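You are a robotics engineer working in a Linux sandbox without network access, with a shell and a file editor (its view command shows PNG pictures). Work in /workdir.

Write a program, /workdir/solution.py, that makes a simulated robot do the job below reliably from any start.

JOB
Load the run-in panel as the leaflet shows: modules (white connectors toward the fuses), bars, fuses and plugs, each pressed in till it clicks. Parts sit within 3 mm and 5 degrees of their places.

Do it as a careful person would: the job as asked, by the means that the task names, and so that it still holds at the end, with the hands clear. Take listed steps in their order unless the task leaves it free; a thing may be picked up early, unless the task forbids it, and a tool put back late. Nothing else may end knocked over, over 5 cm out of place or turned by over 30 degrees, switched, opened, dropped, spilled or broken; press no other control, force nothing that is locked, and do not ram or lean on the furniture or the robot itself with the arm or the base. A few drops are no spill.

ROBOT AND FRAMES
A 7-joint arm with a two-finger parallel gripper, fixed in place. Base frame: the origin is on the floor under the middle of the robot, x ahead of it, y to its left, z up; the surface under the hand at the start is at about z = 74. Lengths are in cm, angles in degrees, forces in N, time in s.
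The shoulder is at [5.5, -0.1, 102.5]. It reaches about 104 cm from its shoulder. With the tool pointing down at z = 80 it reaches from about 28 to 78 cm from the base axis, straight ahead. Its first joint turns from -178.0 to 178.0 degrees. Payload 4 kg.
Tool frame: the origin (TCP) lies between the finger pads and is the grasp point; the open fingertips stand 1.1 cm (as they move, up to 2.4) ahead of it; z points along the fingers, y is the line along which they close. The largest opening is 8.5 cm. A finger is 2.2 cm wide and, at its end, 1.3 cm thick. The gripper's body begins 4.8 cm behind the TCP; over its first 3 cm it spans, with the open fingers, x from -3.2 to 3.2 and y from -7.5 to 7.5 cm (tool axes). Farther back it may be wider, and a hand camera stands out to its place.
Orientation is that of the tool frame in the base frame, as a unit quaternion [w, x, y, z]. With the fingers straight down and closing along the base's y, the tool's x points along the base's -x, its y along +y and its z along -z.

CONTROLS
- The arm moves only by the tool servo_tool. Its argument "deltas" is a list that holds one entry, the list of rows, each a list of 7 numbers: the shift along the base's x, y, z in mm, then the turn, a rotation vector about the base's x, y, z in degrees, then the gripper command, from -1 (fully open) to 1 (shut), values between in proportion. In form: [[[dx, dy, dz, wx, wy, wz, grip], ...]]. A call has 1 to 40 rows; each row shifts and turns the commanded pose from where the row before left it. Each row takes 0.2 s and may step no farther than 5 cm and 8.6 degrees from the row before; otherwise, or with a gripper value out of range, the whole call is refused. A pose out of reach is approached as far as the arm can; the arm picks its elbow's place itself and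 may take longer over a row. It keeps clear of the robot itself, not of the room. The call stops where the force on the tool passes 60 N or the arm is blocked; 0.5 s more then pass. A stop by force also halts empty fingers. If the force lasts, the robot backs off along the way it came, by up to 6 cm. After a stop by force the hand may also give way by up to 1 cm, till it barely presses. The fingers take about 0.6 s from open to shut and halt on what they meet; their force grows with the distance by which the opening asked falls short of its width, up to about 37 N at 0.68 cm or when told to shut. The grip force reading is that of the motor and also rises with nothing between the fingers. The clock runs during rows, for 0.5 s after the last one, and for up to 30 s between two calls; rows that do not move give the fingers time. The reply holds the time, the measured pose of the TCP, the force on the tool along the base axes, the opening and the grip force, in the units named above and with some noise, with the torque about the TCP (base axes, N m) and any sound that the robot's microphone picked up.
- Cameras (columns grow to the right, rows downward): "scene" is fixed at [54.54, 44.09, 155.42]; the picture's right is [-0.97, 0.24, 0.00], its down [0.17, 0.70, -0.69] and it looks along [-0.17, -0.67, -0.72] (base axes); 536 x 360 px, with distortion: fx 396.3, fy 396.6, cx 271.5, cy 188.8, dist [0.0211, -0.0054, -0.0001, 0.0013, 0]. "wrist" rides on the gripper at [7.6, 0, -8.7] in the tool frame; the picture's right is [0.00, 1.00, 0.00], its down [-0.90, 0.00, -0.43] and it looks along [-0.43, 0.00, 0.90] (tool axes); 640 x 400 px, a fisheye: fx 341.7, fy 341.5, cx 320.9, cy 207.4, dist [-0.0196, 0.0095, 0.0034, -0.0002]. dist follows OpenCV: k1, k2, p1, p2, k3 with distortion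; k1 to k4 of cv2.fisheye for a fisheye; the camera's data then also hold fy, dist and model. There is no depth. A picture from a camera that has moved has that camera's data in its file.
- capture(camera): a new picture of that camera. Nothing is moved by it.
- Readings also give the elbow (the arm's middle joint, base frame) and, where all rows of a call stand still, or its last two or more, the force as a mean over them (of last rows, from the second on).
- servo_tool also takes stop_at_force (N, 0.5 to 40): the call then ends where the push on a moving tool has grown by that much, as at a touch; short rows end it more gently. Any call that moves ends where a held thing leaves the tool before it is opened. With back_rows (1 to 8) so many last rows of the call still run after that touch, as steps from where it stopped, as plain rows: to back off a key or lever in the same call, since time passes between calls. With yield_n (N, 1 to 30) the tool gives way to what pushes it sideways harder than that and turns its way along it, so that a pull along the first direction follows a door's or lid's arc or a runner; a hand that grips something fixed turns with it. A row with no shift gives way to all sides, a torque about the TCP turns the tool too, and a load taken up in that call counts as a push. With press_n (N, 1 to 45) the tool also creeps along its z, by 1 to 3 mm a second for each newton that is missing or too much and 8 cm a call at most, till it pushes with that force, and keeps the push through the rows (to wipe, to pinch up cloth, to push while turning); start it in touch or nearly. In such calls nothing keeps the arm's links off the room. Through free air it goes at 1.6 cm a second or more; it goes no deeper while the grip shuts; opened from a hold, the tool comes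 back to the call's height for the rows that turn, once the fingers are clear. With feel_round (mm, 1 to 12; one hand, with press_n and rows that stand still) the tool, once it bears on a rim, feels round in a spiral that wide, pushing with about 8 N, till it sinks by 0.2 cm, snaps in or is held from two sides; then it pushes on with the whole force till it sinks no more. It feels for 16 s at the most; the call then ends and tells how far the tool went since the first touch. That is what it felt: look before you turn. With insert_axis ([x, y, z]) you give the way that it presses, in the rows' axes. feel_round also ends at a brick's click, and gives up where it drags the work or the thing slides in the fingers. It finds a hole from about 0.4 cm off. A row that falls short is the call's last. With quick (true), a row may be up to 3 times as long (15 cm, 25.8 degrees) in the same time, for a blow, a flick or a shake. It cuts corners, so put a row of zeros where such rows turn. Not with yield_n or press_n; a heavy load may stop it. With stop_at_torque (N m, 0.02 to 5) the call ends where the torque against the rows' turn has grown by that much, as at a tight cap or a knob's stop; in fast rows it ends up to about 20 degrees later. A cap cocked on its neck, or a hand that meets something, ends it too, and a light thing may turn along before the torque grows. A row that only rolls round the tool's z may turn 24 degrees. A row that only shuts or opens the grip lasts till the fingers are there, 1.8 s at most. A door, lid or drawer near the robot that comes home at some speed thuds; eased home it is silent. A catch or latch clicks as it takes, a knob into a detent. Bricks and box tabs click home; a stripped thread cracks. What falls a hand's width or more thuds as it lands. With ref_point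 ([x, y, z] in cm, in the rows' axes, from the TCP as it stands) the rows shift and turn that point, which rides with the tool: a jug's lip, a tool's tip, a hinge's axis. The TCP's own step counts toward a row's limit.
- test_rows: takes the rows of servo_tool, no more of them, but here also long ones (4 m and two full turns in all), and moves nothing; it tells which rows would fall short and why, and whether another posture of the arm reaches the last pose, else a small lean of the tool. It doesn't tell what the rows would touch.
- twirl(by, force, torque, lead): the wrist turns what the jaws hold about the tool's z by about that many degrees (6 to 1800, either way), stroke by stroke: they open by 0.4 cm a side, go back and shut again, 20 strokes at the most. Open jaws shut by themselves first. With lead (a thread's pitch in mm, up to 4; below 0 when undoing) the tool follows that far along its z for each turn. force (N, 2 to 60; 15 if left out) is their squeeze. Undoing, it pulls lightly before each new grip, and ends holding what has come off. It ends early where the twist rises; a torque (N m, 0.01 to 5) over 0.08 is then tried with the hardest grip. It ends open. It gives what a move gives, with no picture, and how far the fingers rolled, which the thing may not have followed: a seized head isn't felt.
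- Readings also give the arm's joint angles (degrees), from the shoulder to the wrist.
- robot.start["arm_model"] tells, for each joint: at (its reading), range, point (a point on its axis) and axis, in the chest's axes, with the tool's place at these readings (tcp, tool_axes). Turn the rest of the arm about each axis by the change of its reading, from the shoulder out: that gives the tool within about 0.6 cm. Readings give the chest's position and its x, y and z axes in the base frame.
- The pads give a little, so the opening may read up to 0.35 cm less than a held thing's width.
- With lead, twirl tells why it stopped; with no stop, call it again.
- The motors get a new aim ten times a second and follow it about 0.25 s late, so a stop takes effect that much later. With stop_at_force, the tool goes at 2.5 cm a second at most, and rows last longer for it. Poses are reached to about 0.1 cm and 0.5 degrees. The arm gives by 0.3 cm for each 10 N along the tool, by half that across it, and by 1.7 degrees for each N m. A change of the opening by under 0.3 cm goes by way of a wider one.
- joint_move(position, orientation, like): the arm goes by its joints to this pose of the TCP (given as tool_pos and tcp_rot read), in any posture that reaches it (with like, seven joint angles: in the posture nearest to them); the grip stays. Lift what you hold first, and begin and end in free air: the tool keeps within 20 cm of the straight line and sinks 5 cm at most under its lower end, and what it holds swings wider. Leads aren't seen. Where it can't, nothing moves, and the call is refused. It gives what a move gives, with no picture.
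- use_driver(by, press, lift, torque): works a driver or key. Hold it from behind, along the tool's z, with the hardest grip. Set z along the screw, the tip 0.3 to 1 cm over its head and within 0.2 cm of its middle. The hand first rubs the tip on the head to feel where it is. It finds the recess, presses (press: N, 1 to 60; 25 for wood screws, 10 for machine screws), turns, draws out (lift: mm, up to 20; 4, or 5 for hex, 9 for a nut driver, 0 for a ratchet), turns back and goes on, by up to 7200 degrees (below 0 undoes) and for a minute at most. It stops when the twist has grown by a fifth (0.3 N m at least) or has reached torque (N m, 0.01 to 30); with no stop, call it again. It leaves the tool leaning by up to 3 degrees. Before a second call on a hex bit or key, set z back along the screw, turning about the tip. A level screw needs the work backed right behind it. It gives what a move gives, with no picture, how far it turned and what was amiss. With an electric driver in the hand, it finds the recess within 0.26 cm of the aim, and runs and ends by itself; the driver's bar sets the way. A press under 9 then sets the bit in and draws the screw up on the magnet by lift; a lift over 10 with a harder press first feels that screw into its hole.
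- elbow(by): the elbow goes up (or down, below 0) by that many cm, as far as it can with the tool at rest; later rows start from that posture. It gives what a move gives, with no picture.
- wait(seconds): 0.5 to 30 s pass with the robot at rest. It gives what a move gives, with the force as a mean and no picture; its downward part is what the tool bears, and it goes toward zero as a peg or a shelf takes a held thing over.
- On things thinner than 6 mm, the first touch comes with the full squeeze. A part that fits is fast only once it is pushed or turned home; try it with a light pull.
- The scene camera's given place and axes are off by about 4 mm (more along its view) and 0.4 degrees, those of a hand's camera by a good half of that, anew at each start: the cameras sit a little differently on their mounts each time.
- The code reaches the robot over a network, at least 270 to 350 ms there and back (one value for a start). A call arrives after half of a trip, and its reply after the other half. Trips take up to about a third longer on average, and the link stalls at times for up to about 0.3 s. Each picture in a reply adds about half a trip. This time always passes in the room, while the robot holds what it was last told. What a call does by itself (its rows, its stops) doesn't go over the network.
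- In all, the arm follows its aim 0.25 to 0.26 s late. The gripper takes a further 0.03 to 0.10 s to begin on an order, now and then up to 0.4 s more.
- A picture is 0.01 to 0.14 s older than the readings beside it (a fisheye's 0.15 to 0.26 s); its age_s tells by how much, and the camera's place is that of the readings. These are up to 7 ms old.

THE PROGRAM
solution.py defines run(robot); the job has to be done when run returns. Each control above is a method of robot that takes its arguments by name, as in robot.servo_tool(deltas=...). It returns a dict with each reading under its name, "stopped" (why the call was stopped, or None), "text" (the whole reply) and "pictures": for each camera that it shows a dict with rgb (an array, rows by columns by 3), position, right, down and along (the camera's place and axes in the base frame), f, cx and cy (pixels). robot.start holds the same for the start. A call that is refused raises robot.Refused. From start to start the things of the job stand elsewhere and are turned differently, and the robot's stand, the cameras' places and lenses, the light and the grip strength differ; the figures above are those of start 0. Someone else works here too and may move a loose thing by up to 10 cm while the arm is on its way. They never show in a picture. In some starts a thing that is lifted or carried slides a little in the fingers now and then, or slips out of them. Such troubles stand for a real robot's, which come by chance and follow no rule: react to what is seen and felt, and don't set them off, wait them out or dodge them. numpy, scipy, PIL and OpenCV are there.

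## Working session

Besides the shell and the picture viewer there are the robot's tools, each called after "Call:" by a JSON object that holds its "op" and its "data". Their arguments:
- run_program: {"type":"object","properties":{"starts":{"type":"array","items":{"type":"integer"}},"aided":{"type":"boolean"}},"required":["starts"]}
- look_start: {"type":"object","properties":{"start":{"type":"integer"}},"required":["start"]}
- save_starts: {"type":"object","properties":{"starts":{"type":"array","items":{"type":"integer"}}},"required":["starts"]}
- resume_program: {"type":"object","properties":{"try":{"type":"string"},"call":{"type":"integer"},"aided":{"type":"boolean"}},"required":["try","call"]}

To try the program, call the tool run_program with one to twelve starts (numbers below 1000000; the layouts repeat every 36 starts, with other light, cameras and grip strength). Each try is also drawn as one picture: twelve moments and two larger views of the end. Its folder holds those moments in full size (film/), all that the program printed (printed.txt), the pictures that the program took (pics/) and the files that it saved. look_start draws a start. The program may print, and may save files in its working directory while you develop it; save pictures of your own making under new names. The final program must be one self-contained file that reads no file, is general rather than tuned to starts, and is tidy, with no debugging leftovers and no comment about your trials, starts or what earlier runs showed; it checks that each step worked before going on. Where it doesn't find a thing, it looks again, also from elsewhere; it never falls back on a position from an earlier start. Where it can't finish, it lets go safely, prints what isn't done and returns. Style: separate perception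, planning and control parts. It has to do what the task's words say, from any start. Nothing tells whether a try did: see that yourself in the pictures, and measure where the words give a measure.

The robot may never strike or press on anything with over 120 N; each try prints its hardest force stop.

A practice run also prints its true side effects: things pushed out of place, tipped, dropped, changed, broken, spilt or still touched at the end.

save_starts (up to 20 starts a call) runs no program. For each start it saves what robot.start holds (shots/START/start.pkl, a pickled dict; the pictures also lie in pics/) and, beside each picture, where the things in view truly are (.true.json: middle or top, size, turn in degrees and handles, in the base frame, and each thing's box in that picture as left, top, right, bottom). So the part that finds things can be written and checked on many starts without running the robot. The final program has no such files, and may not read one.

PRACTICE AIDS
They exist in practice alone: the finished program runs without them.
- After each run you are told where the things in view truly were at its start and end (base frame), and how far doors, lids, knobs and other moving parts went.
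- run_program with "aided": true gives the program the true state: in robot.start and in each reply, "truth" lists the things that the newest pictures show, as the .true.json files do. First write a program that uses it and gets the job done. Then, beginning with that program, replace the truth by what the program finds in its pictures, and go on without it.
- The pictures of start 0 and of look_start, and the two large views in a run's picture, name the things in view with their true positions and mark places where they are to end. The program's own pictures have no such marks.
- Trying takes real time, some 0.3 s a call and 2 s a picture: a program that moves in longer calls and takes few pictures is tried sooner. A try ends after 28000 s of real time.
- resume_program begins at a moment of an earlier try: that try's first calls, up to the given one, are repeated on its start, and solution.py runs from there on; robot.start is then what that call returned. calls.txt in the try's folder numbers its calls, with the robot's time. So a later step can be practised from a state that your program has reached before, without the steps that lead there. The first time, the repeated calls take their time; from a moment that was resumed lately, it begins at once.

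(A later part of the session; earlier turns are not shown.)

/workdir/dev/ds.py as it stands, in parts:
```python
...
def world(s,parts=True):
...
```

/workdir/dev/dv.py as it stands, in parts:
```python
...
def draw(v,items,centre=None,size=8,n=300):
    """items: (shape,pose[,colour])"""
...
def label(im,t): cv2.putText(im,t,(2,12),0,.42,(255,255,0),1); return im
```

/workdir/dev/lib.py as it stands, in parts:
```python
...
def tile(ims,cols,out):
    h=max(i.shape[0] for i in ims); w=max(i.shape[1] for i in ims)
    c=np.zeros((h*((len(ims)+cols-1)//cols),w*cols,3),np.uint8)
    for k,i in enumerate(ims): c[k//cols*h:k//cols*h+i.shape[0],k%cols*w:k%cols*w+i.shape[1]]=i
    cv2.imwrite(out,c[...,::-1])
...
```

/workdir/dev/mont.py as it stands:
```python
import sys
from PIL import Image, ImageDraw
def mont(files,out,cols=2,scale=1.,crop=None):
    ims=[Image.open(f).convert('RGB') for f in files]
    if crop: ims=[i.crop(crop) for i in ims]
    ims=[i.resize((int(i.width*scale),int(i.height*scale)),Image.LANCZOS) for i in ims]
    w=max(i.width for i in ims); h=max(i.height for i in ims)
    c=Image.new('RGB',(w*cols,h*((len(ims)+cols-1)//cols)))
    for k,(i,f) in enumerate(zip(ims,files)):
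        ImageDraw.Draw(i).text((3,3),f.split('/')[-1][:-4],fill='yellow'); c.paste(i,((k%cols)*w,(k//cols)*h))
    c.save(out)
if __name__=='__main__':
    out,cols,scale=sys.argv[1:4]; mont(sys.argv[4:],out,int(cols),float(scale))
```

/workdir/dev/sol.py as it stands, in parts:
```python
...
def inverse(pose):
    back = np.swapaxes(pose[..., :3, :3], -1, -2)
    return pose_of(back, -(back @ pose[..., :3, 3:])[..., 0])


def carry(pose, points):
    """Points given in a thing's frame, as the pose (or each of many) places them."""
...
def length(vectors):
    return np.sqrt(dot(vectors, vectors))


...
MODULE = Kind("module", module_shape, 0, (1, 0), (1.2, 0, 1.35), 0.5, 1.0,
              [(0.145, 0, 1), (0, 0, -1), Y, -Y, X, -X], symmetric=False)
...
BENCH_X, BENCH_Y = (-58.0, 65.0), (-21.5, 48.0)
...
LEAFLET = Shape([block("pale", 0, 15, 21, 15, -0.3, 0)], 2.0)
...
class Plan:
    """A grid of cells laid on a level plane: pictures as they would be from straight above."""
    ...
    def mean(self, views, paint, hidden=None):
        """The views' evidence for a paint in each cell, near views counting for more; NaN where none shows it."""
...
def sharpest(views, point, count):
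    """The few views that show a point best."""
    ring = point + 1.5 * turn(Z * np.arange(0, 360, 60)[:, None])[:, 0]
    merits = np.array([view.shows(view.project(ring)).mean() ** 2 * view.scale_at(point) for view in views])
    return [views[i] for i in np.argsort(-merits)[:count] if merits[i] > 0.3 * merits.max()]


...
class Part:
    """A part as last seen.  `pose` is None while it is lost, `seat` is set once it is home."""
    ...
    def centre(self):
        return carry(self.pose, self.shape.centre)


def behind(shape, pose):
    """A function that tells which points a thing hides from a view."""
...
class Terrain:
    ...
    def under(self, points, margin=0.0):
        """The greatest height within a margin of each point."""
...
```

Call:
{"op": "run_program", "data": {"starts": [15,16,17,18,19,20,21,22,23,24,25], "aided": true}}

```text
start 15: the program ran to its end; ended at 61 s after 28 calls; force stops 0; side effects: none; picture: runs/009_start15/film.png
truly, at the start (base frame, cm): plug-in module middle [39.7, -2.4, 74.8], turned -8.0 degrees; plug-in module middle [63.7, -23.0, 74.8], turned -96.0 degrees; plug-in module middle [80.3, -4.5, 74.8], turned -59.0 degrees; plug-in module middle [61.9, 17.5, 74.8], turned -35.0 degrees; plug-in module middle [48.1, -6.2, 75.5], turned 84.0 degrees; plug-in module middle [64.6, -3.1, 75.7], turned -19.0 degrees; plug-in module middle [49.9, 9.1, 74.8], turned 42.0 degrees; plug-in module middle [72.2, -26.9, 74.8], turned -175.0 degrees; plug-in module middle [52.9, -37.2, 74.8], turned -130.0 degrees; hold-down bar middle [6.5, -48.5, 76.2], turned -138.0 degrees; hold-down bar middle [21.9, -42.9, 76.2], turned 136.0 degrees; hold-down bar middle [7.8, -35.4, 75.0], turned -136.0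 degrees; fuse middle [20.4, -51.7, 74.3], turned 142.0 degrees; fuse middle [25.2, -66.6, 74.3], turned -140.0 degrees; fuse middle [35.1, -45.2, 74.3], turned 135.0 degrees; supply link middle [43.6, -45.5, 75.5], turned 103.0 degrees
truly, at the end (base frame, cm): plug-in module middle [39.7, -2.4, 74.8], turned -8.0 degrees; plug-in module middle [80.3, -4.5, 74.8], turned -59.0 degrees; plug-in module middle [61.9, 17.5, 74.8], turned -35.0 degrees; plug-in module middle [48.1, -6.2, 75.5], turned 84.0 degrees; plug-in module middle [64.6, -3.1, 75.7], turned -19.0 degrees; plug-in module middle [49.9, 9.1, 74.8], turned 42.0 degrees; plug-in module middle [52.9, -37.2, 74.8], turned -130.0 degrees; hold-down bar middle [6.5, -48.5, 76.2], turned -138.0 degrees; hold-down bar middle [21.9, -42.9, 76.2], turned 136.0 degrees; hold-down bar middle [7.8, -35.4, 75.0], turned -136.0 degrees; fuse middle [20.4, -51.7, 74.3], turned 142.0 degrees; fuse middle [25.2, -66.6, 74.3], turned -140.0 degrees; fuse middle [35.1, -45.2, 74.3], turned 135.0 degrees; supply link middle [43.6, -45.5, 75.5], turned 103.0 degrees; loopback plug middle [18.1, -22.1, 75.5], turned 12.0 degrees; bar rest middle [14.1, -45.7, 74.6], turned -136.0 degrees
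12 mmmbrbrgggbrpopwy

start 16: the program ran to its end; ended at 51 s after 29 calls; force stops 0; side effects: none; picture: runs/009_start16/film.png
truly, at the start (base frame, cm): plug-in module middle [25.0, 29.3, 74.8], turned -43.0 degrees; plug-in module middle [50.0, 33.3, 75.6], turned 73.0 degrees; plug-in module middle [43.0, 54.4, 74.8], turned -160.0 degrees; plug-in module middle [26.0, 41.0, 74.8], turned 44.0 degrees; plug-in module middle [25.6, 21.7, 75.2], turned 124.0 degrees; plug-in module middle [56.9, 9.6, 74.8], turned -92.0 degrees; plug-in module middle [57.1, 27.7, 74.8], turned 165.0 degrees; plug-in module middle [60.0, 42.1, 74.8], turned 33.0 degrees; plug-in module middle [60.2, 17.5, 74.8], turned -33.0 degrees; hold-down bar middle [32.4, -25.4, 76.2], turned -91.0 degrees; hold-down bar middle [37.2, -25.5, 76.2], turned -91.0 degrees; hold-down bar middle [41.5, -20.6, 76.0], turned 87.0 degrees; fuse middle [62.0, -39.2, 74.3], turned -1.0 degrees; fuse middle [27.7, -13.3, 74.3], turned -178.0 degrees; fuse middle [23.6, -1.6, 74.3], turned -179.0 degrees; supply link middle [26.7, -19.6, 75.5], turned -41.0 degrees
truly, at the end (base frame, cm): plug-in module middle [25.0, 29.3, 74.8], turned -43.0 degrees; plug-in module middle [50.0, 33.3, 75.6], turned 73.0 degrees; plug-in module middle [43.0, 54.4, 74.8], turned -160.0 degrees; plug-in module middle [26.0, 41.0, 74.8], turned 44.0 degrees; plug-in module middle [25.6, 21.7, 75.2], turned 124.0 degrees; plug-in module middle [56.9, 9.6, 74.8], turned -92.0 degrees; plug-in module middle [57.1, 27.7, 74.8], turned 165.0 degrees; plug-in module middle [60.0, 42.1, 74.8], turned 33.0 degrees; plug-in module middle [60.2, 17.5, 74.8], turned -33.0 degrees; hold-down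 bar middle [32.4, -25.4, 76.2], turned -91.0 degrees; hold-down bar middle [37.2, -25.5, 76.2], turned -91.0 degrees; hold-down bar middle [41.5, -20.6, 76.0], turned 87.0 degrees; fuse middle [62.0, -39.2, 74.3], turned -1.0 degrees; fuse middle [27.7, -13.3, 74.3], turned -178.0 degrees; fuse middle [23.6, -1.6, 74.3], turned -179.0 degrees; supply link middle [26.7, -19.6, 75.5], turned -41.0 degrees
12 mmmbrbrgggbrpopwy

start 17: the program ran to its end; ended at 64 s after 29 calls; force stops 0; side effects: none; picture: runs/009_start17/film.png
truly, at the start (base frame, cm): plug-in module middle [41.1, 47.2, 74.8], turned -162.0 degrees; plug-in module middle [28.7, 20.3, 74.8], turned -106.0 degrees; plug-in module middle [56.2, 37.7, 75.2], turned -92.0 degrees; plug-in module middle [29.7, 36.7, 74.8], turned 121.0 degrees; plug-in module middle [31.1, 29.0, 74.8], turned -62.0 degrees; plug-in module middle [61.5, 3.5, 74.8], turned -107.0 degrees; plug-in module middle [57.0, 47.2, 74.8], turned -130.0 degrees; plug-in module middle [31.7, 6.5, 75.4], turned 173.0 degrees; plug-in module middle [60.6, 17.2, 74.8], turned -178.0 degrees; hold-down bar middle [34.0, -43.0, 76.2], turned -86.0 degrees; hold-down bar middle [50.5, -32.3, 75.0], turned 90.0 degrees; hold-down bar middle [43.1, -39.4, 76.2], turned -86.0 degrees; fuse middle [33.3, -25.2, 74.3], turned 12.0 degrees; fuse middle [37.0, -41.5, 74.7], turned -171.0 degrees; fuse middle [45.4, -21.2, 74.6], turned 0.0 degrees; supply link middle [62.2, -16.1, 75.5], turned 21.0 degrees
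truly, at the end (base frame, cm): plug-in module middle [41.1, 47.2, 74.8], turned -162.0 degrees; plug-in module middle [28.7, 20.3, 74.8], turned -106.0 degrees; plug-in module middle [29.7, 36.7, 74.8], turned 121.0 degrees; plug-in module middle [31.1, 29.0, 74.8], turned -62.0 degrees; plug-in module middle [61.5, 3.5, 74.8], turned -107.0 degrees; plug-in module middle [57.0, 47.2, 74.8], turned -130.0 degrees; plug-in module middle [31.7, 6.5, 75.4], turned 173.0 degrees; plug-in module middle [60.6, 17.2, 74.8], turned -178.0 degrees; hold-down bar middle [34.0, -43.0, 76.2], turned -86.0 degrees; hold-down bar middle [50.5, -32.3, 75.0], turned 90.0 degrees; hold-down bar middle [43.1, -39.4, 76.2], turned -86.0 degrees; fuse middle [33.3, -25.2, 74.3], turned 12.0 degrees; fuse middle [37.0, -41.5, 74.7], turned -171.0 degrees; fuse middle [45.4, -21.2, 74.6], turned 0.0 degrees; supply link middle [62.2, -16.1, 75.5], turned 21.0 degrees; loopback plug middle [28.9, -16.6, 75.5], turned -23.0 degrees
12 mmmbrbrgggbrpopwy

start 18: the program ran to its end; ended at 53 s after 27 calls; force stops 0; side effects: none; picture: runs/009_start18/film.png
truly, at the start (base frame, cm): plug-in module middle [59.6, -32.7, 74.8], turned -117.0 degrees; plug-in module middle [69.6, -21.8, 74.8], turned -39.0 degrees; plug-in module middle [51.4, -11.6, 75.2], turned -82.0 degrees; plug-in module middle [56.9, -20.0, 74.8], turned 127.0 degrees; plug-in module middle [49.0, 2.8, 74.8], turned -135.0 degrees; plug-in module middle [39.8, -10.1, 74.8], turned -83.0 degrees; plug-in module middle [63.6, -28.3, 74.8], turned -48.0 degrees; plug-in module middle [55.1, 6.1, 74.8], turned 10.0 degrees; plug-in module middle [29.7, -20.9, 74.8], turned 64.0 degrees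; hold-down bar middle [13.8, -38.8, 75.0], turned 53.0 degrees; hold-down bar middle [18.4, -51.0, 76.2], turned 46.0 degrees; hold-down bar middle [18.3, -55.1, 76.2], turned -135.0 degrees; fuse middle [30.9, -73.1, 74.3], turned -177.0 degrees; fuse middle [41.4, -44.0, 74.8], turned 135.0 degrees; fuse middle [22.4, -58.0, 74.6], turned -51.0 degrees; supply link middle [42.4, -56.9, 75.5], turned 13.0 degrees
truly, at the end (base frame, cm): plug-in module middle [59.6, -32.7, 74.8], turned -117.0 degrees; plug-in module middle [69.6, -21.8, 74.8], turned -39.0 degrees; plug-in module middle [51.4, -11.6, 75.2], turned -82.0 degrees; plug-in module middle [56.9, -20.0, 74.8], turned 127.0 degrees; plug-in module middle [49.0, 2.8, 74.8], turned -135.0 degrees; plug-in module middle [39.8, -10.1, 74.8], turned -83.0 degrees; plug-in module middle [63.6, -28.3, 74.8], turned -48.0 degrees; plug-in module middle [55.1, 6.1, 74.8], turned 10.0 degrees; plug-in module middle [29.7, -20.9, 74.8], turned 64.0 degrees; hold-down bar middle [13.8, -38.8, 75.0], turned 53.0 degrees; hold-down bar middle [18.4, -51.0, 76.2], turned 46.0 degrees; hold-down bar middle [18.3, -55.1, 76.2], turned -135.0 degrees; fuse middle [30.9, -73.1, 74.3], turned -177.0 degrees; fuse middle [41.4, -44.0, 74.8], turned 135.0 degrees; fuse middle [22.4, -58.0, 74.6], turned -51.0 degrees; supply link middle [42.4, -56.9, 75.5], turned 13.0 degrees
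12 mmmbrbrgggbrpopwy

start 19: the program ran to its end; ended at 53 s after 27 calls; force stops 0; side effects: none; picture: runs/009_start19/film.png
truly, at the start (base frame, cm): plug-in module middle [51.6, -1.0, 74.8], turned 145.0 degrees; plug-in module middle [37.6, -11.1, 74.8], turned -125.0 degrees; plug-in module middle [65.7, -22.0, 75.2], turned 43.0 degrees; plug-in module middle [81.6, -16.7, 74.8], turned 153.0 degrees; plug-in module middle [53.6, -41.1, 74.8], turned -50.0 degrees; plug-in module middle [61.8, -35.5, 74.8], turned 130.0 degrees; plug-in module middle [55.2, -18.7, 75.2], turned -82.0 degrees; plug-in module middle [45.0, -8.5, 75.2], turned 124.0 degrees; plug-in module middle [28.6, -19.4, 74.8], turned -84.0 degrees; hold-down bar middle [14.4, -38.7, 75.8], turned -162.0 degrees; hold-down bar middle [13.8, -52.7, 76.2], turned -135.0 degrees; hold-down bar middle [17.2, -56.1, 76.2], turned -135.0 degrees; fuse middle [42.9, -47.4, 74.3], turned -148.0 degrees; fuse middle [-1.1, -45.8, 74.3], turned 162.0 degrees; fuse middle [42.8, -56.8, 74.3], turned -103.0 degrees; supply link middle [4.6, -67.2, 75.5], turned 128.0 degrees
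truly, at the end (base frame, cm): plug-in module middle [51.6, -1.0, 74.8], turned 145.0 degrees; plug-in module middle [37.6, -11.1, 74.8], turned -125.0 degrees; plug-in module middle [65.7, -22.0, 75.2], turned 43.0 degrees; plug-in module middle [81.6, -16.7, 74.8], turned 153.0 degrees; plug-in module middle [53.6, -41.1, 74.8], turned -50.0 degrees; plug-in module middle [61.8, -35.5, 74.8], turned 130.0 degrees; plug-in module middle [55.2, -18.7, 75.2], turned -82.0 degrees; plug-in module middle [45.0, -8.5, 75.2], turned 124.0 degrees; plug-in module middle [28.6, -19.4, 74.8], turned -84.0 degrees; hold-down bar middle [14.4, -38.7, 75.8], turned -162.0 degrees; hold-down bar middle [13.8, -52.7, 76.2], turned -135.0 degrees; hold-down bar middle [17.2, -56.1, 76.2], turned -135.0 degrees; fuse middle [42.9, -47.4, 74.3], turned -148.0 degrees; fuse middle [-1.1, -45.8, 74.3], turned 162.0 degrees; fuse middle [42.8, -56.8, 74.3], turned -103.0 degrees; supply link middle [4.6, -67.2, 75.5], turned 128.0 degrees
12 mmmbrbrgggbrpopwy

start 20: the program ran to its end; ended at 61 s after 26 calls; force stops 0; side effects: none; picture: runs/009_start20/film.png
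truly, at the start (base frame, cm): plug-in module middle [65.9, -25.2, 74.8], turned -170.0 degrees; plug-in module middle [85.5, -3.0, 74.8], turned -39.0 degrees; plug-in module middle [54.5, 0.1, 74.8], turned -43.0 degrees; plug-in module middle [76.1, 7.2, 74.8], turned 121.0 degrees; plug-in module middle [66.4, 16.5, 74.8], turned 172.0 degrees; plug-in module middle [82.1, -26.7, 74.8], turned 137.0 degrees; plug-in module middle [47.6, -5.4, 75.4], turned 98.0 degrees; plug-in module middle [52.8, -11.3, 75.6], turned 65.0 degrees; plug-in module middle [29.0, -19.9, 74.8], turned 171.0 degrees; hold-down bar middle [18.1, -31.9, 75.9], turned 22.0 degrees; hold-down bar middle [17.8, -46.9, 76.2], turned -130.0 degrees; hold-down bar middle [11.8, -65.1, 75.0], turned 136.0 degrees; fuse middle [15.2, -62.1, 74.3], turned -92.0 degrees; fuse middle [56.3, -40.6, 74.3], turned -161.0 degrees; fuse middle [37.2, -56.1, 74.3], turned 156.0 degrees; supply link middle [42.0, -47.1, 75.5], turned -10.0 degrees
truly, at the end (base frame, cm): plug-in module middle [65.9, -25.2, 74.8], turned -170.0 degrees; plug-in module middle [85.5, -3.0, 74.8], turned -39.0 degrees; plug-in module middle [54.5, 0.1, 74.8], turned -43.0 degrees; plug-in module middle [76.1, 7.2, 74.8], turned 121.0 degrees; plug-in module middle [66.4, 16.5, 74.8], turned 172.0 degrees; plug-in module middle [82.1, -26.7, 74.8], turned 137.0 degrees; plug-in module middle [47.6, -5.4, 75.4], turned 98.0 degrees; plug-in module middle [52.8, -11.3, 75.6], turned 65.0 degrees; plug-in module middle [29.0, -19.9, 74.8], turned 171.0 degrees; hold-down bar middle [18.1, -31.9, 75.9], turned 22.0 degrees; hold-down bar middle [17.8, -46.9, 76.2], turned -130.0 degrees; hold-down bar middle [11.8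, -65.1, 75.0], turned 136.0 degrees; fuse middle [15.2, -62.1, 74.3], turned -92.0 degrees; fuse middle [56.3, -40.6, 74.3], turned -161.0 degrees; fuse middle [37.2, -56.1, 74.3], turned 156.0 degrees; supply link middle [42.0, -47.1, 75.5], turned -10.0 degrees
12 mmmbrbrgggbrpopwy

start 21: the program ran to its end; ended at 54 s after 27 calls; force stops 0; side effects: none; picture: runs/009_start21/film.png
truly, at the start (base frame, cm): plug-in module middle [63.7, -10.4, 75.7], turned -26.0 degrees; plug-in module middle [42.8, -12.6, 75.1], turned -94.0 degrees; plug-in module middle [39.7, -52.3, 74.8], turned -29.0 degrees; plug-in module middle [74.0, -25.1, 74.8], turned -21.0 degrees; plug-in module middle [65.6, -27.2, 74.8], turned -91.0 degrees; plug-in module middle [61.5, -32.3, 74.8], turned -33.0 degrees; plug-in module middle [66.6, 10.4, 74.8], turned -147.0 degrees; plug-in module middle [54.3, -34.4, 74.8], turned 3.0 degrees; plug-in module middle [29.7, -17.3, 74.8], turned 105.0 degrees; hold-down bar middle [14.5, -71.6, 76.4], turned 68.0 degrees; hold-down bar middle [11.3, -55.9, 76.2], turned 40.0 degrees; hold-down bar middle [13.3, -36.2, 75.0], turned 37.0 degrees; fuse middle [25.7, -60.7, 74.9], turned 130.0 degrees; fuse middle [23.8, -51.4, 74.3], turned 96.0 degrees; fuse middle [15.7, -74.4, 74.3], turned -172.0 degrees; supply link middle [9.5, -63.5, 75.5], turned -137.0 degrees
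truly, at the end (base frame, cm): plug-in module middle [63.7, -10.4, 75.7], turned -26.0 degrees; plug-in module middle [42.8, -12.6, 75.1], turned -94.0 degrees; plug-in module middle [39.7, -52.3, 74.8], turned -29.0 degrees; plug-in module middle [74.0, -25.1, 74.8], turned -21.0 degrees; plug-in module middle [65.6, -27.2, 74.8], turned -91.0 degrees; plug-in module middle [61.5, -32.3, 74.8], turned -33.0 degrees; plug-in module middle [66.6, 10.4, 74.8], turned -147.0 degrees; plug-in module middle [54.3, -34.4, 74.8], turned 3.0 degrees; plug-in module middle [29.7, -17.3, 74.8], turned 105.0 degrees; hold-down bar middle [14.5, -71.6, 76.4], turned 68.0 degrees; hold-down bar middle [11.3, -55.9, 76.2], turned 40.0 degrees; hold-down bar middle [13.3, -36.2, 75.0], turned 37.0 degrees; fuse middle [25.7, -60.7, 74.9], turned 130.0 degrees; fuse middle [23.8, -51.4, 74.3], turned 96.0 degrees; fuse middle [15.7, -74.4, 74.3], turned -172.0 degrees; supply link middle [9.5, -63.5, 75.5], turned -137.0 degrees
12 mmmbrbrgggbrpopwy

start 22: the program ran to its end; ended at 56 s after 27 calls; force stops 0; side effects: none; picture: runs/009_start22/film.png
truly, at the start (base frame, cm): plug-in module middle [57.8, -43.5, 74.8], turned 174.0 degrees; plug-in module middle [37.0, -17.0, 74.8], turned 56.0 degrees; plug-in module middle [55.8, -26.6, 75.3], turned 53.0 degrees; plug-in module middle [76.4, -34.5, 74.8], turned 34.0 degrees; plug-in module middle [43.2, -11.8, 74.8], turned -79.0 degrees; plug-in module middle [51.4, -49.1, 74.8], turned 62.0 degrees; plug-in module middle [53.4, -2.1, 74.8], turned -47.0 degrees; plug-in module middle [84.2, -25.7, 74.8], turned 32.0 degrees; plug-in module middle [66.3, -4.5, 75.7], turned 64.0 degrees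; hold-down bar middle [14.2, -42.8, 75.7], turned -150.0 degrees; hold-down bar middle [10.7, -69.0, 76.0], turned 54.0 degrees; hold-down bar middle [24.5, -83.2, 75.0], turned -144.0 degrees; fuse middle [23.6, -48.7, 74.3], turned 77.0 degrees; fuse middle [48.6, -46.2, 74.3], turned 101.0 degrees; fuse middle [19.1, -77.7, 74.5], turned -31.0 degrees; supply link middle [26.6, -52.1, 75.5], turned 41.0 degrees
truly, at the end (base frame, cm): plug-in module middle [57.8, -43.5, 74.8], turned 174.0 degrees; plug-in module middle [37.0, -17.0, 74.8], turned 56.0 degrees; plug-in module middle [55.8, -26.6, 75.3], turned 53.0 degrees; plug-in module middle [76.4, -34.5, 74.8], turned 34.0 degrees; plug-in module middle [43.2, -11.8, 74.8], turned -79.0 degrees; plug-in module middle [51.4, -49.1, 74.8], turned 62.0 degrees; plug-in module middle [53.4, -2.1, 74.8], turned -47.0 degrees; plug-in module middle [84.2, -25.7, 74.8], turned 32.0 degrees; plug-in module middle [66.3, -4.5, 75.7], turned 64.0 degrees; hold-down bar middle [14.2, -42.8, 75.7], turned -150.0 degrees; hold-down bar middle [10.7, -69.0, 76.0], turned 54.0 degrees; hold-down bar middle [24.5, -83.2, 75.0], turned -144.0 degrees; fuse middle [23.6, -48.7, 74.3], turned 77.0 degrees; fuse middle [48.6, -46.2, 74.3], turned 101.0 degrees; fuse middle [19.1, -77.7, 74.5], turned -31.0 degrees; supply link middle [26.6, -52.1, 75.5], turned 41.0 degrees
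12 mmmbrbrgggbrpopwy

start 23: the program ran to its end; ended at 47 s after 25 calls; force stops 0; side effects: none; picture: runs/009_start23/film.png
truly, at the start (base frame, cm): plug-in module middle [29.6, 37.6, 74.8], turned -5.0 degrees; plug-in module middle [24.2, 16.7, 74.8], turned -67.0 degrees; plug-in module middle [23.2, 2.4, 74.8], turned 178.0 degrees; plug-in module middle [40.5, 44.1, 74.8], turned 67.0 degrees; plug-in module middle [57.6, 28.6, 74.8], turned -134.0 degrees; plug-in module middle [43.7, 15.9, 75.1], turned -159.0 degrees; plug-in module middle [57.9, 15.8, 74.8], turned 99.0 degrees; plug-in module middle [23.6, 26.5, 74.8], turned -57.0 degrees; plug-in module middle [51.6, 42.9, 74.8], turned -20.0 degrees; hold-down bar middle [27.5, -42.6, 75.0], turned -66.0 degrees; hold-down bar middle [36.6, -32.5, 76.2], turned -89.0 degrees; hold-down bar middle [41.4, -36.3, 76.2], turned -86.0 degrees; fuse middle [22.3, -25.1, 74.3], turned 101.0 degrees; fuse middle [55.5, -9.6, 74.3], turned 78.0 degrees; fuse middle [46.1, -53.2, 74.3], turned 1.0 degrees; supply link middle [54.5, 0.1, 75.5], turned -97.0 degrees
truly, at the end (base frame, cm): plug-in module middle [29.6, 37.6, 74.8], turned -5.0 degrees; plug-in module middle [24.2, 16.7, 74.8], turned -67.0 degrees; plug-in module middle [23.2, 2.4, 74.8], turned 178.0 degrees; plug-in module middle [40.5, 44.1, 74.8], turned 67.0 degrees; plug-in module middle [57.6, 28.6, 74.8], turned -134.0 degrees; plug-in module middle [43.7, 15.9, 75.1], turned -159.0 degrees; plug-in module middle [57.9, 15.8, 74.8], turned 99.0 degrees; plug-in module middle [23.6, 26.5, 74.8], turned -57.0 degrees; plug-in module middle [51.6, 42.9, 74.8], turned -20.0 degrees; hold-down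 bar middle [27.5, -42.6, 75.0], turned -66.0 degrees; hold-down bar middle [36.6, -32.5, 76.2], turned -89.0 degrees; hold-down bar middle [41.4, -36.3, 76.2], turned -86.0 degrees; fuse middle [22.3, -25.1, 74.3], turned 101.0 degrees; fuse middle [55.5, -9.6, 74.3], turned 78.0 degrees; fuse middle [46.1, -53.2, 74.3], turned 1.0 degrees; supply link middle [54.5, 0.1, 75.5], turned -97.0 degrees
12 mmmbrbrgggbrpopwy

start 24: the program ran to its end; ended at 58 s after 27 calls; force stops 0; side effects: none; picture: runs/009_start24/film.png
truly, at the start (base frame, cm): plug-in module middle [74.7, -11.2, 75.3], turned -10.0 degrees; plug-in module middle [50.1, -7.6, 74.8], turned -50.0 degrees; plug-in module middle [41.4, -12.4, 74.8], turned -49.0 degrees; plug-in module middle [75.5, -29.5, 74.8], turned -39.0 degrees; plug-in module middle [81.9, -21.3, 74.8], turned -38.0 degrees; plug-in module middle [55.3, -19.4, 75.6], turned -169.0 degrees; plug-in module middle [57.2, -35.7, 75.5], turned -6.0 degrees; plug-in module middle [57.4, -48.9, 74.8], turned -106.0 degrees; plug-in module middle [32.8, -25.2, 75.2], turned -157.0 degrees; hold-down bar middle [10.2, -57.0, 76.2], turned -140.0 degrees; hold-down bar middle [29.9, -73.3, 75.0], turned -146.0 degrees; hold-down bar middle [22.6, -64.0, 74.7], turned -132.0 degrees; fuse middle [10.3, -64.5, 74.7], turned 133.0 degrees; fuse middle [17.9, -33.9, 74.3], turned 6.0 degrees; fuse middle [2.6, -70.0, 74.3], turned -159.0 degrees; supply link middle [7.7, -51.2, 75.5], turned -144.0 degrees
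truly, at the end (base frame, cm): plug-in module middle [74.7, -11.2, 75.3], turned -10.0 degrees; plug-in module middle [50.1, -7.6, 74.8], turned -50.0 degrees; plug-in module middle [41.4, -12.4, 74.8], turned -49.0 degrees; plug-in module middle [75.5, -29.5, 74.8], turned -39.0 degrees; plug-in module middle [81.9, -21.3, 74.8], turned -38.0 degrees; plug-in module middle [55.3, -19.4, 75.6], turned -169.0 degrees; plug-in module middle [57.2, -35.7, 75.5], turned -6.0 degrees; plug-in module middle [57.4, -48.9, 74.8], turned -106.0 degrees; plug-in module middle [32.8, -25.2, 75.2], turned -157.0 degrees; hold-down bar middle [10.2, -57.0, 76.2], turned -140.0 degrees; hold-down bar middle [29.9, -73.3, 75.0], turned -146.0 degrees; hold-down bar middle [22.6, -64.0, 74.7], turned -132.0 degrees; fuse middle [10.3, -64.5, 74.7], turned 133.0 degrees; fuse middle [17.9, -33.9, 74.3], turned 6.0 degrees; fuse middle [2.6, -70.0, 74.3], turned -159.0 degrees; supply link middle [7.7, -51.2, 75.5], turned -144.0 degrees
12 mmmbrbrgggbrpopwy

start 25: the program ran to its end; ended at 49 s after 27 calls; force stops 0; side effects: none; picture: runs/009_start25/film.png
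truly, at the start (base frame, cm): plug-in module middle [46.1, 5.7, 74.8], turned 175.0 degrees; plug-in module middle [67.8, -19.0, 74.8], turned 154.0 degrees; plug-in module middle [72.0, 1.4, 74.8], turned -179.0 degrees; plug-in module middle [42.4, -2.3, 74.8], turned 71.0 degrees; plug-in module middle [73.6, -24.9, 74.8], turned -57.0 degrees; plug-in module middle [58.3, -32.3, 74.8], turned -24.0 degrees; plug-in module middle [28.6, -10.6, 74.8], turned -169.0 degrees; plug-in module middle [51.0, -13.7, 75.1], turned -166.0 degrees; plug-in module middle [63.9, 14.1, 74.8], turned 160.0 degrees; hold-down bar middle [12.3, -42.6, 76.1], turned 47.0 degrees; hold-down bar middle [16.3, -23.5, 75.0], turned 62.0 degrees; hold-down bar middle [23.0, -72.9, 75.0], turned 53.0 degrees; fuse middle [2.8, -62.7, 74.3], turned 164.0 degrees; fuse middle [40.6, -40.8, 74.3], turned -39.0 degrees; fuse middle [53.8, -36.5, 74.3], turned 123.0 degrees; supply link middle [34.3, -58.0, 76.2], turned 101.0 degrees
truly, at the end (base frame, cm): plug-in module middle [46.1, 5.7, 74.8], turned 175.0 degrees; plug-in module middle [67.8, -19.0, 74.8], turned 154.0 degrees; plug-in module middle [72.0, 1.4, 74.8], turned -179.0 degrees; plug-in module middle [42.4, -2.3, 74.8], turned 71.0 degrees; plug-in module middle [58.3, -32.3, 74.8], turned -24.0 degrees; plug-in module middle [28.6, -10.6, 74.8], turned -169.0 degrees; plug-in module middle [51.0, -13.7, 75.1], turned -166.0 degrees; plug-in module middle [63.9, 14.1, 74.8], turned 160.0 degrees; hold-down bar middle [12.3, -42.6, 76.1], turned 47.0 degrees; hold-down bar middle [16.3, -23.5, 75.0], turned 62.0 degrees; hold-down bar middle [23.0, -72.9, 75.0], turned 53.0 degrees; fuse middle [2.8, -62.7, 74.3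], turned 164.0 degrees; fuse middle [40.6, -40.8, 74.3], turned -39.0 degrees; supply link middle [34.3, -58.0, 76.2], turned 101.0 degrees; loopback plug middle [-4.0, -52.8, 75.5], turned 47.0 degrees; bar rest middle [10.3, -49.1, 74.6], turned -135.0 degrees
12 mmmbrbrgggbrpopwy
```

View /workdir/v/a.png

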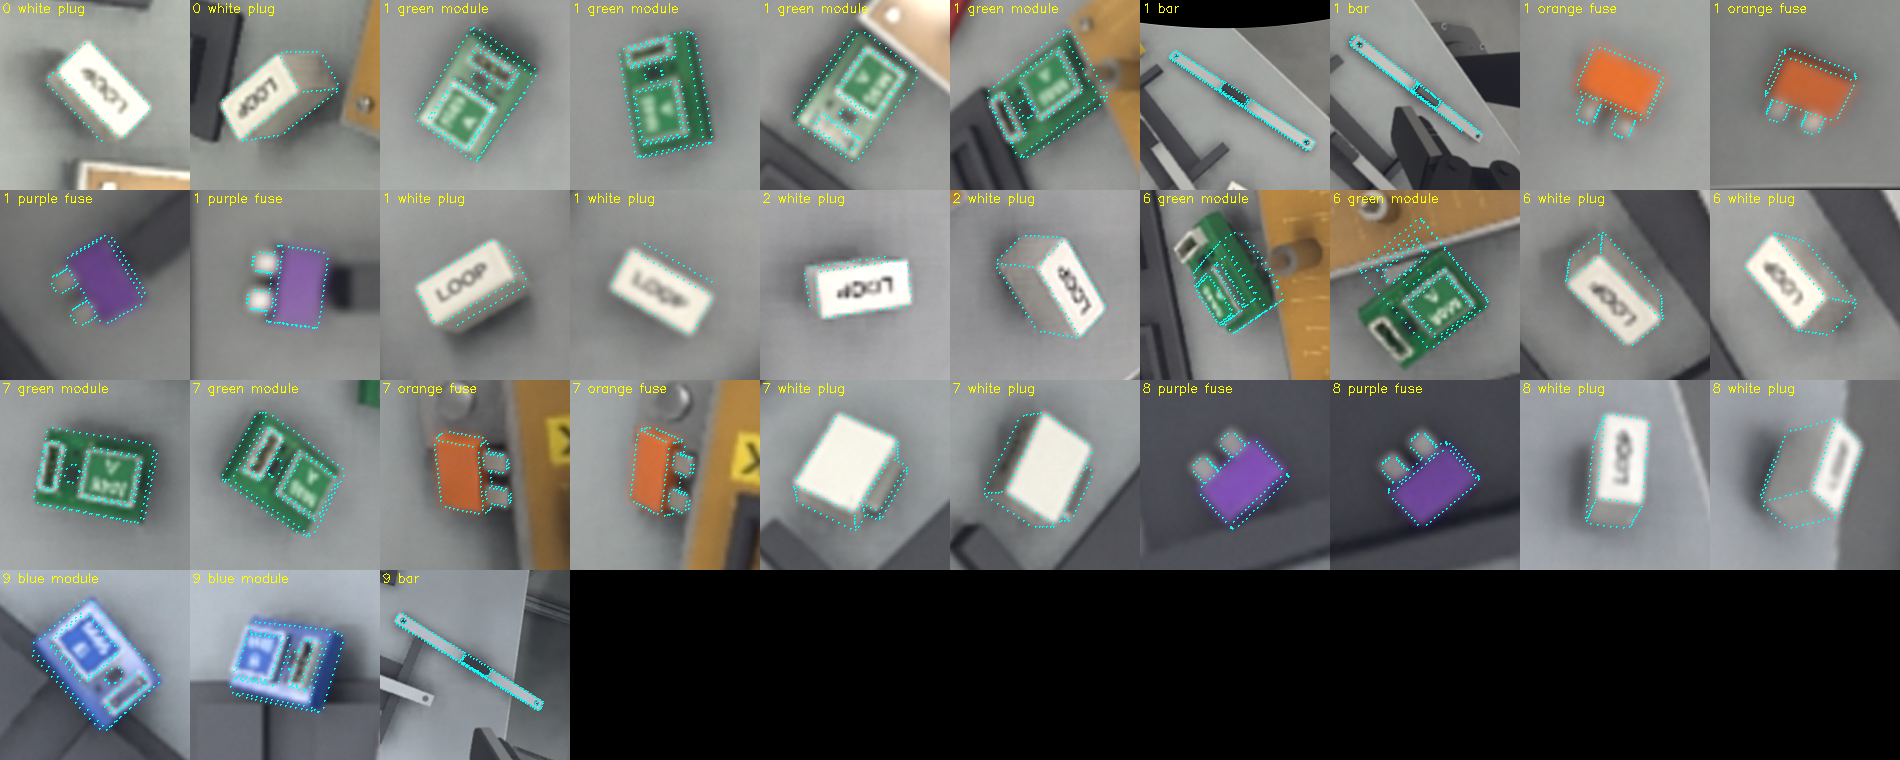

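```bash
cd /workdir; cat > dev/t10.py <<'E'
from ds import *
import sol
s=int(sys.argv[1]); col=sys.argv[2]
st,W,vs,tr=world(s)
got=[p.centre() for p in W.parts if p.pose is not None and p.kind is MODULE]
for t in tr:
    if t['name']=='plug-in module' and min(length(g-t['centre']) for g in got)>0.5: print(t['centre'],t['yaw'],t['tilt'],carry(inverse(W.panel),t['centre'])); c=np.array(t['centre'])
p=Part(MODULE,col)
plan=Plan(W.bench,BENCH_X,(BENCH_Y[0],40),.25); plan.points[...,2]=W.ground.under(plan.points)+1
val=plan.mean(vs,col,behind(LEAFLET,W.leaflet))
ims=[label(draw(v,[],c,8,250),str(s)) for v in sharpest(vs,c,3)]
m=np.uint8(np.nan_to_num(val,nan=-1)*127+128).T[::-1]
ims.append(cv2.cvtColor(cv2.resize(m,(250,250)),cv2.COLOR_GRAY2RGB))
tile(ims,4,f'v/l{s}.png')
E
export OMP_NUM_THREADS=1; cd dev; (python3 t10.py 8 green; python3 t10.py 9 green) 2>&1 | tail; cd ..; ls v/l8.png dev/v 2>&1
```

```text
[70.8, 2.8, 75.7] 138.0 6 [-36.285  -5.883   0.227]
[31.8, 30.6, 74.8] -1.0 8 [-14.774  -7.209  -0.646]
ls: cannot access 'v/l8.png': No such file or directory
ls: cannot access 'dev/v': No such file or directory
```

```bash
cd /workdir; export OMP_NUM_THREADS=1 PYTHONPATH=/workdir/dev; grep -n "def tile" -A12 dev/lib.py; python3 dev/t10.py 8 green; python3 dev/t10.py 9 green; python3 dev/mont.py v/l.png 1 1 v/l8.png v/l9.png
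```

```text
102:def tile(ims,cols,out):
103-    h=max(i.shape[0] for i in ims); w=max(i.shape[1] for i in ims)
104-    c=np.zeros((h*((len(ims)+cols-1)//cols),w*cols,3),np.uint8)
105-    for k,i in enumerate(ims): c[k//cols*h:k//cols*h+i.shape[0],k%cols*w:k%cols*w+i.shape[1]]=i
106-    cv2.imwrite(out,c[...,::-1])
107-def grip_for(gap): return float(np.clip(1-gap/4.26,-1,1))
108-def ext(gap): return 1.1+np.sqrt(5.7**2-(gap/2-.5)**2)-4.3
109-def brief(r):
110-    extra=[l for l in r['text'].split('\n') if not l.startswith(('t:','tool_pos','tcp_rot','contact_f','torque','finger_','joint','elbow','chest'))]
111-    return f"t={r['t']} p={r['tool_pos']} F={r['contact_force']} T={r['torque']} gap={r['finger_gap']} gf={r['finger_force']} {r['stopped']} {extra}"Traceback (most recent call last):
  File "/workdir/dev/t10.py", line 1, in <module>
    from ds import *
  File "/workdir/dev/ds.py", line 1, in <module>
    from dv import *
  File "/workdir/dev/dv.py", line 2, in <module>
    import numpy as np, cv2
ModuleNotFoundError: No module named 'cv2'
Traceback (most recent call last):
  File "/workdir/dev/t10.py", line 1, in <module>
    from ds import *
  File "/workdir/dev/ds.py", line 1, in <module>
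    from dv import *
  File "/workdir/dev/dv.py", line 2, in <module>
    import numpy as np, cv2
ModuleNotFoundError: No module named 'cv2'
Traceback (most recent call last):
  File "/workdir/dev/mont.py", line 13, in <module>
    out,cols,scale=sys.argv[1:4]; mont(sys.argv[4:],out,int(cols),float(scale))
                                  ~~~~^^^^^^^^^^^^^^^^^^^^^^^^^^^^^^^^^^^^^^^^^
  File "/workdir/dev/mont.py", line 4, in mont
    ims=[Image.open(f).convert('RGB') for f in files]
         ~~~~~~~~~~^^^
FileNotFoundError: [Errno 2] No such file or directory: 'v/l8.png'
```

View /workdir/v/l.png

```text
The path /workdir/v/l.png does not exist. Please provide a valid path.
```

```bash
cd /workdir; export OMP_NUM_THREADS=1; python3 dev/t10.py 8 green; python3 dev/t10.py 9 green; python3 dev/mont.py v/l.png 1 1 v/l8.png v/l9.png
```

```text
[70.8, 2.8, 75.7] 138.0 6 [-36.285  -5.883   0.227]
[31.8, 30.6, 74.8] -1.0 8 [-14.774  -7.209  -0.646]
```

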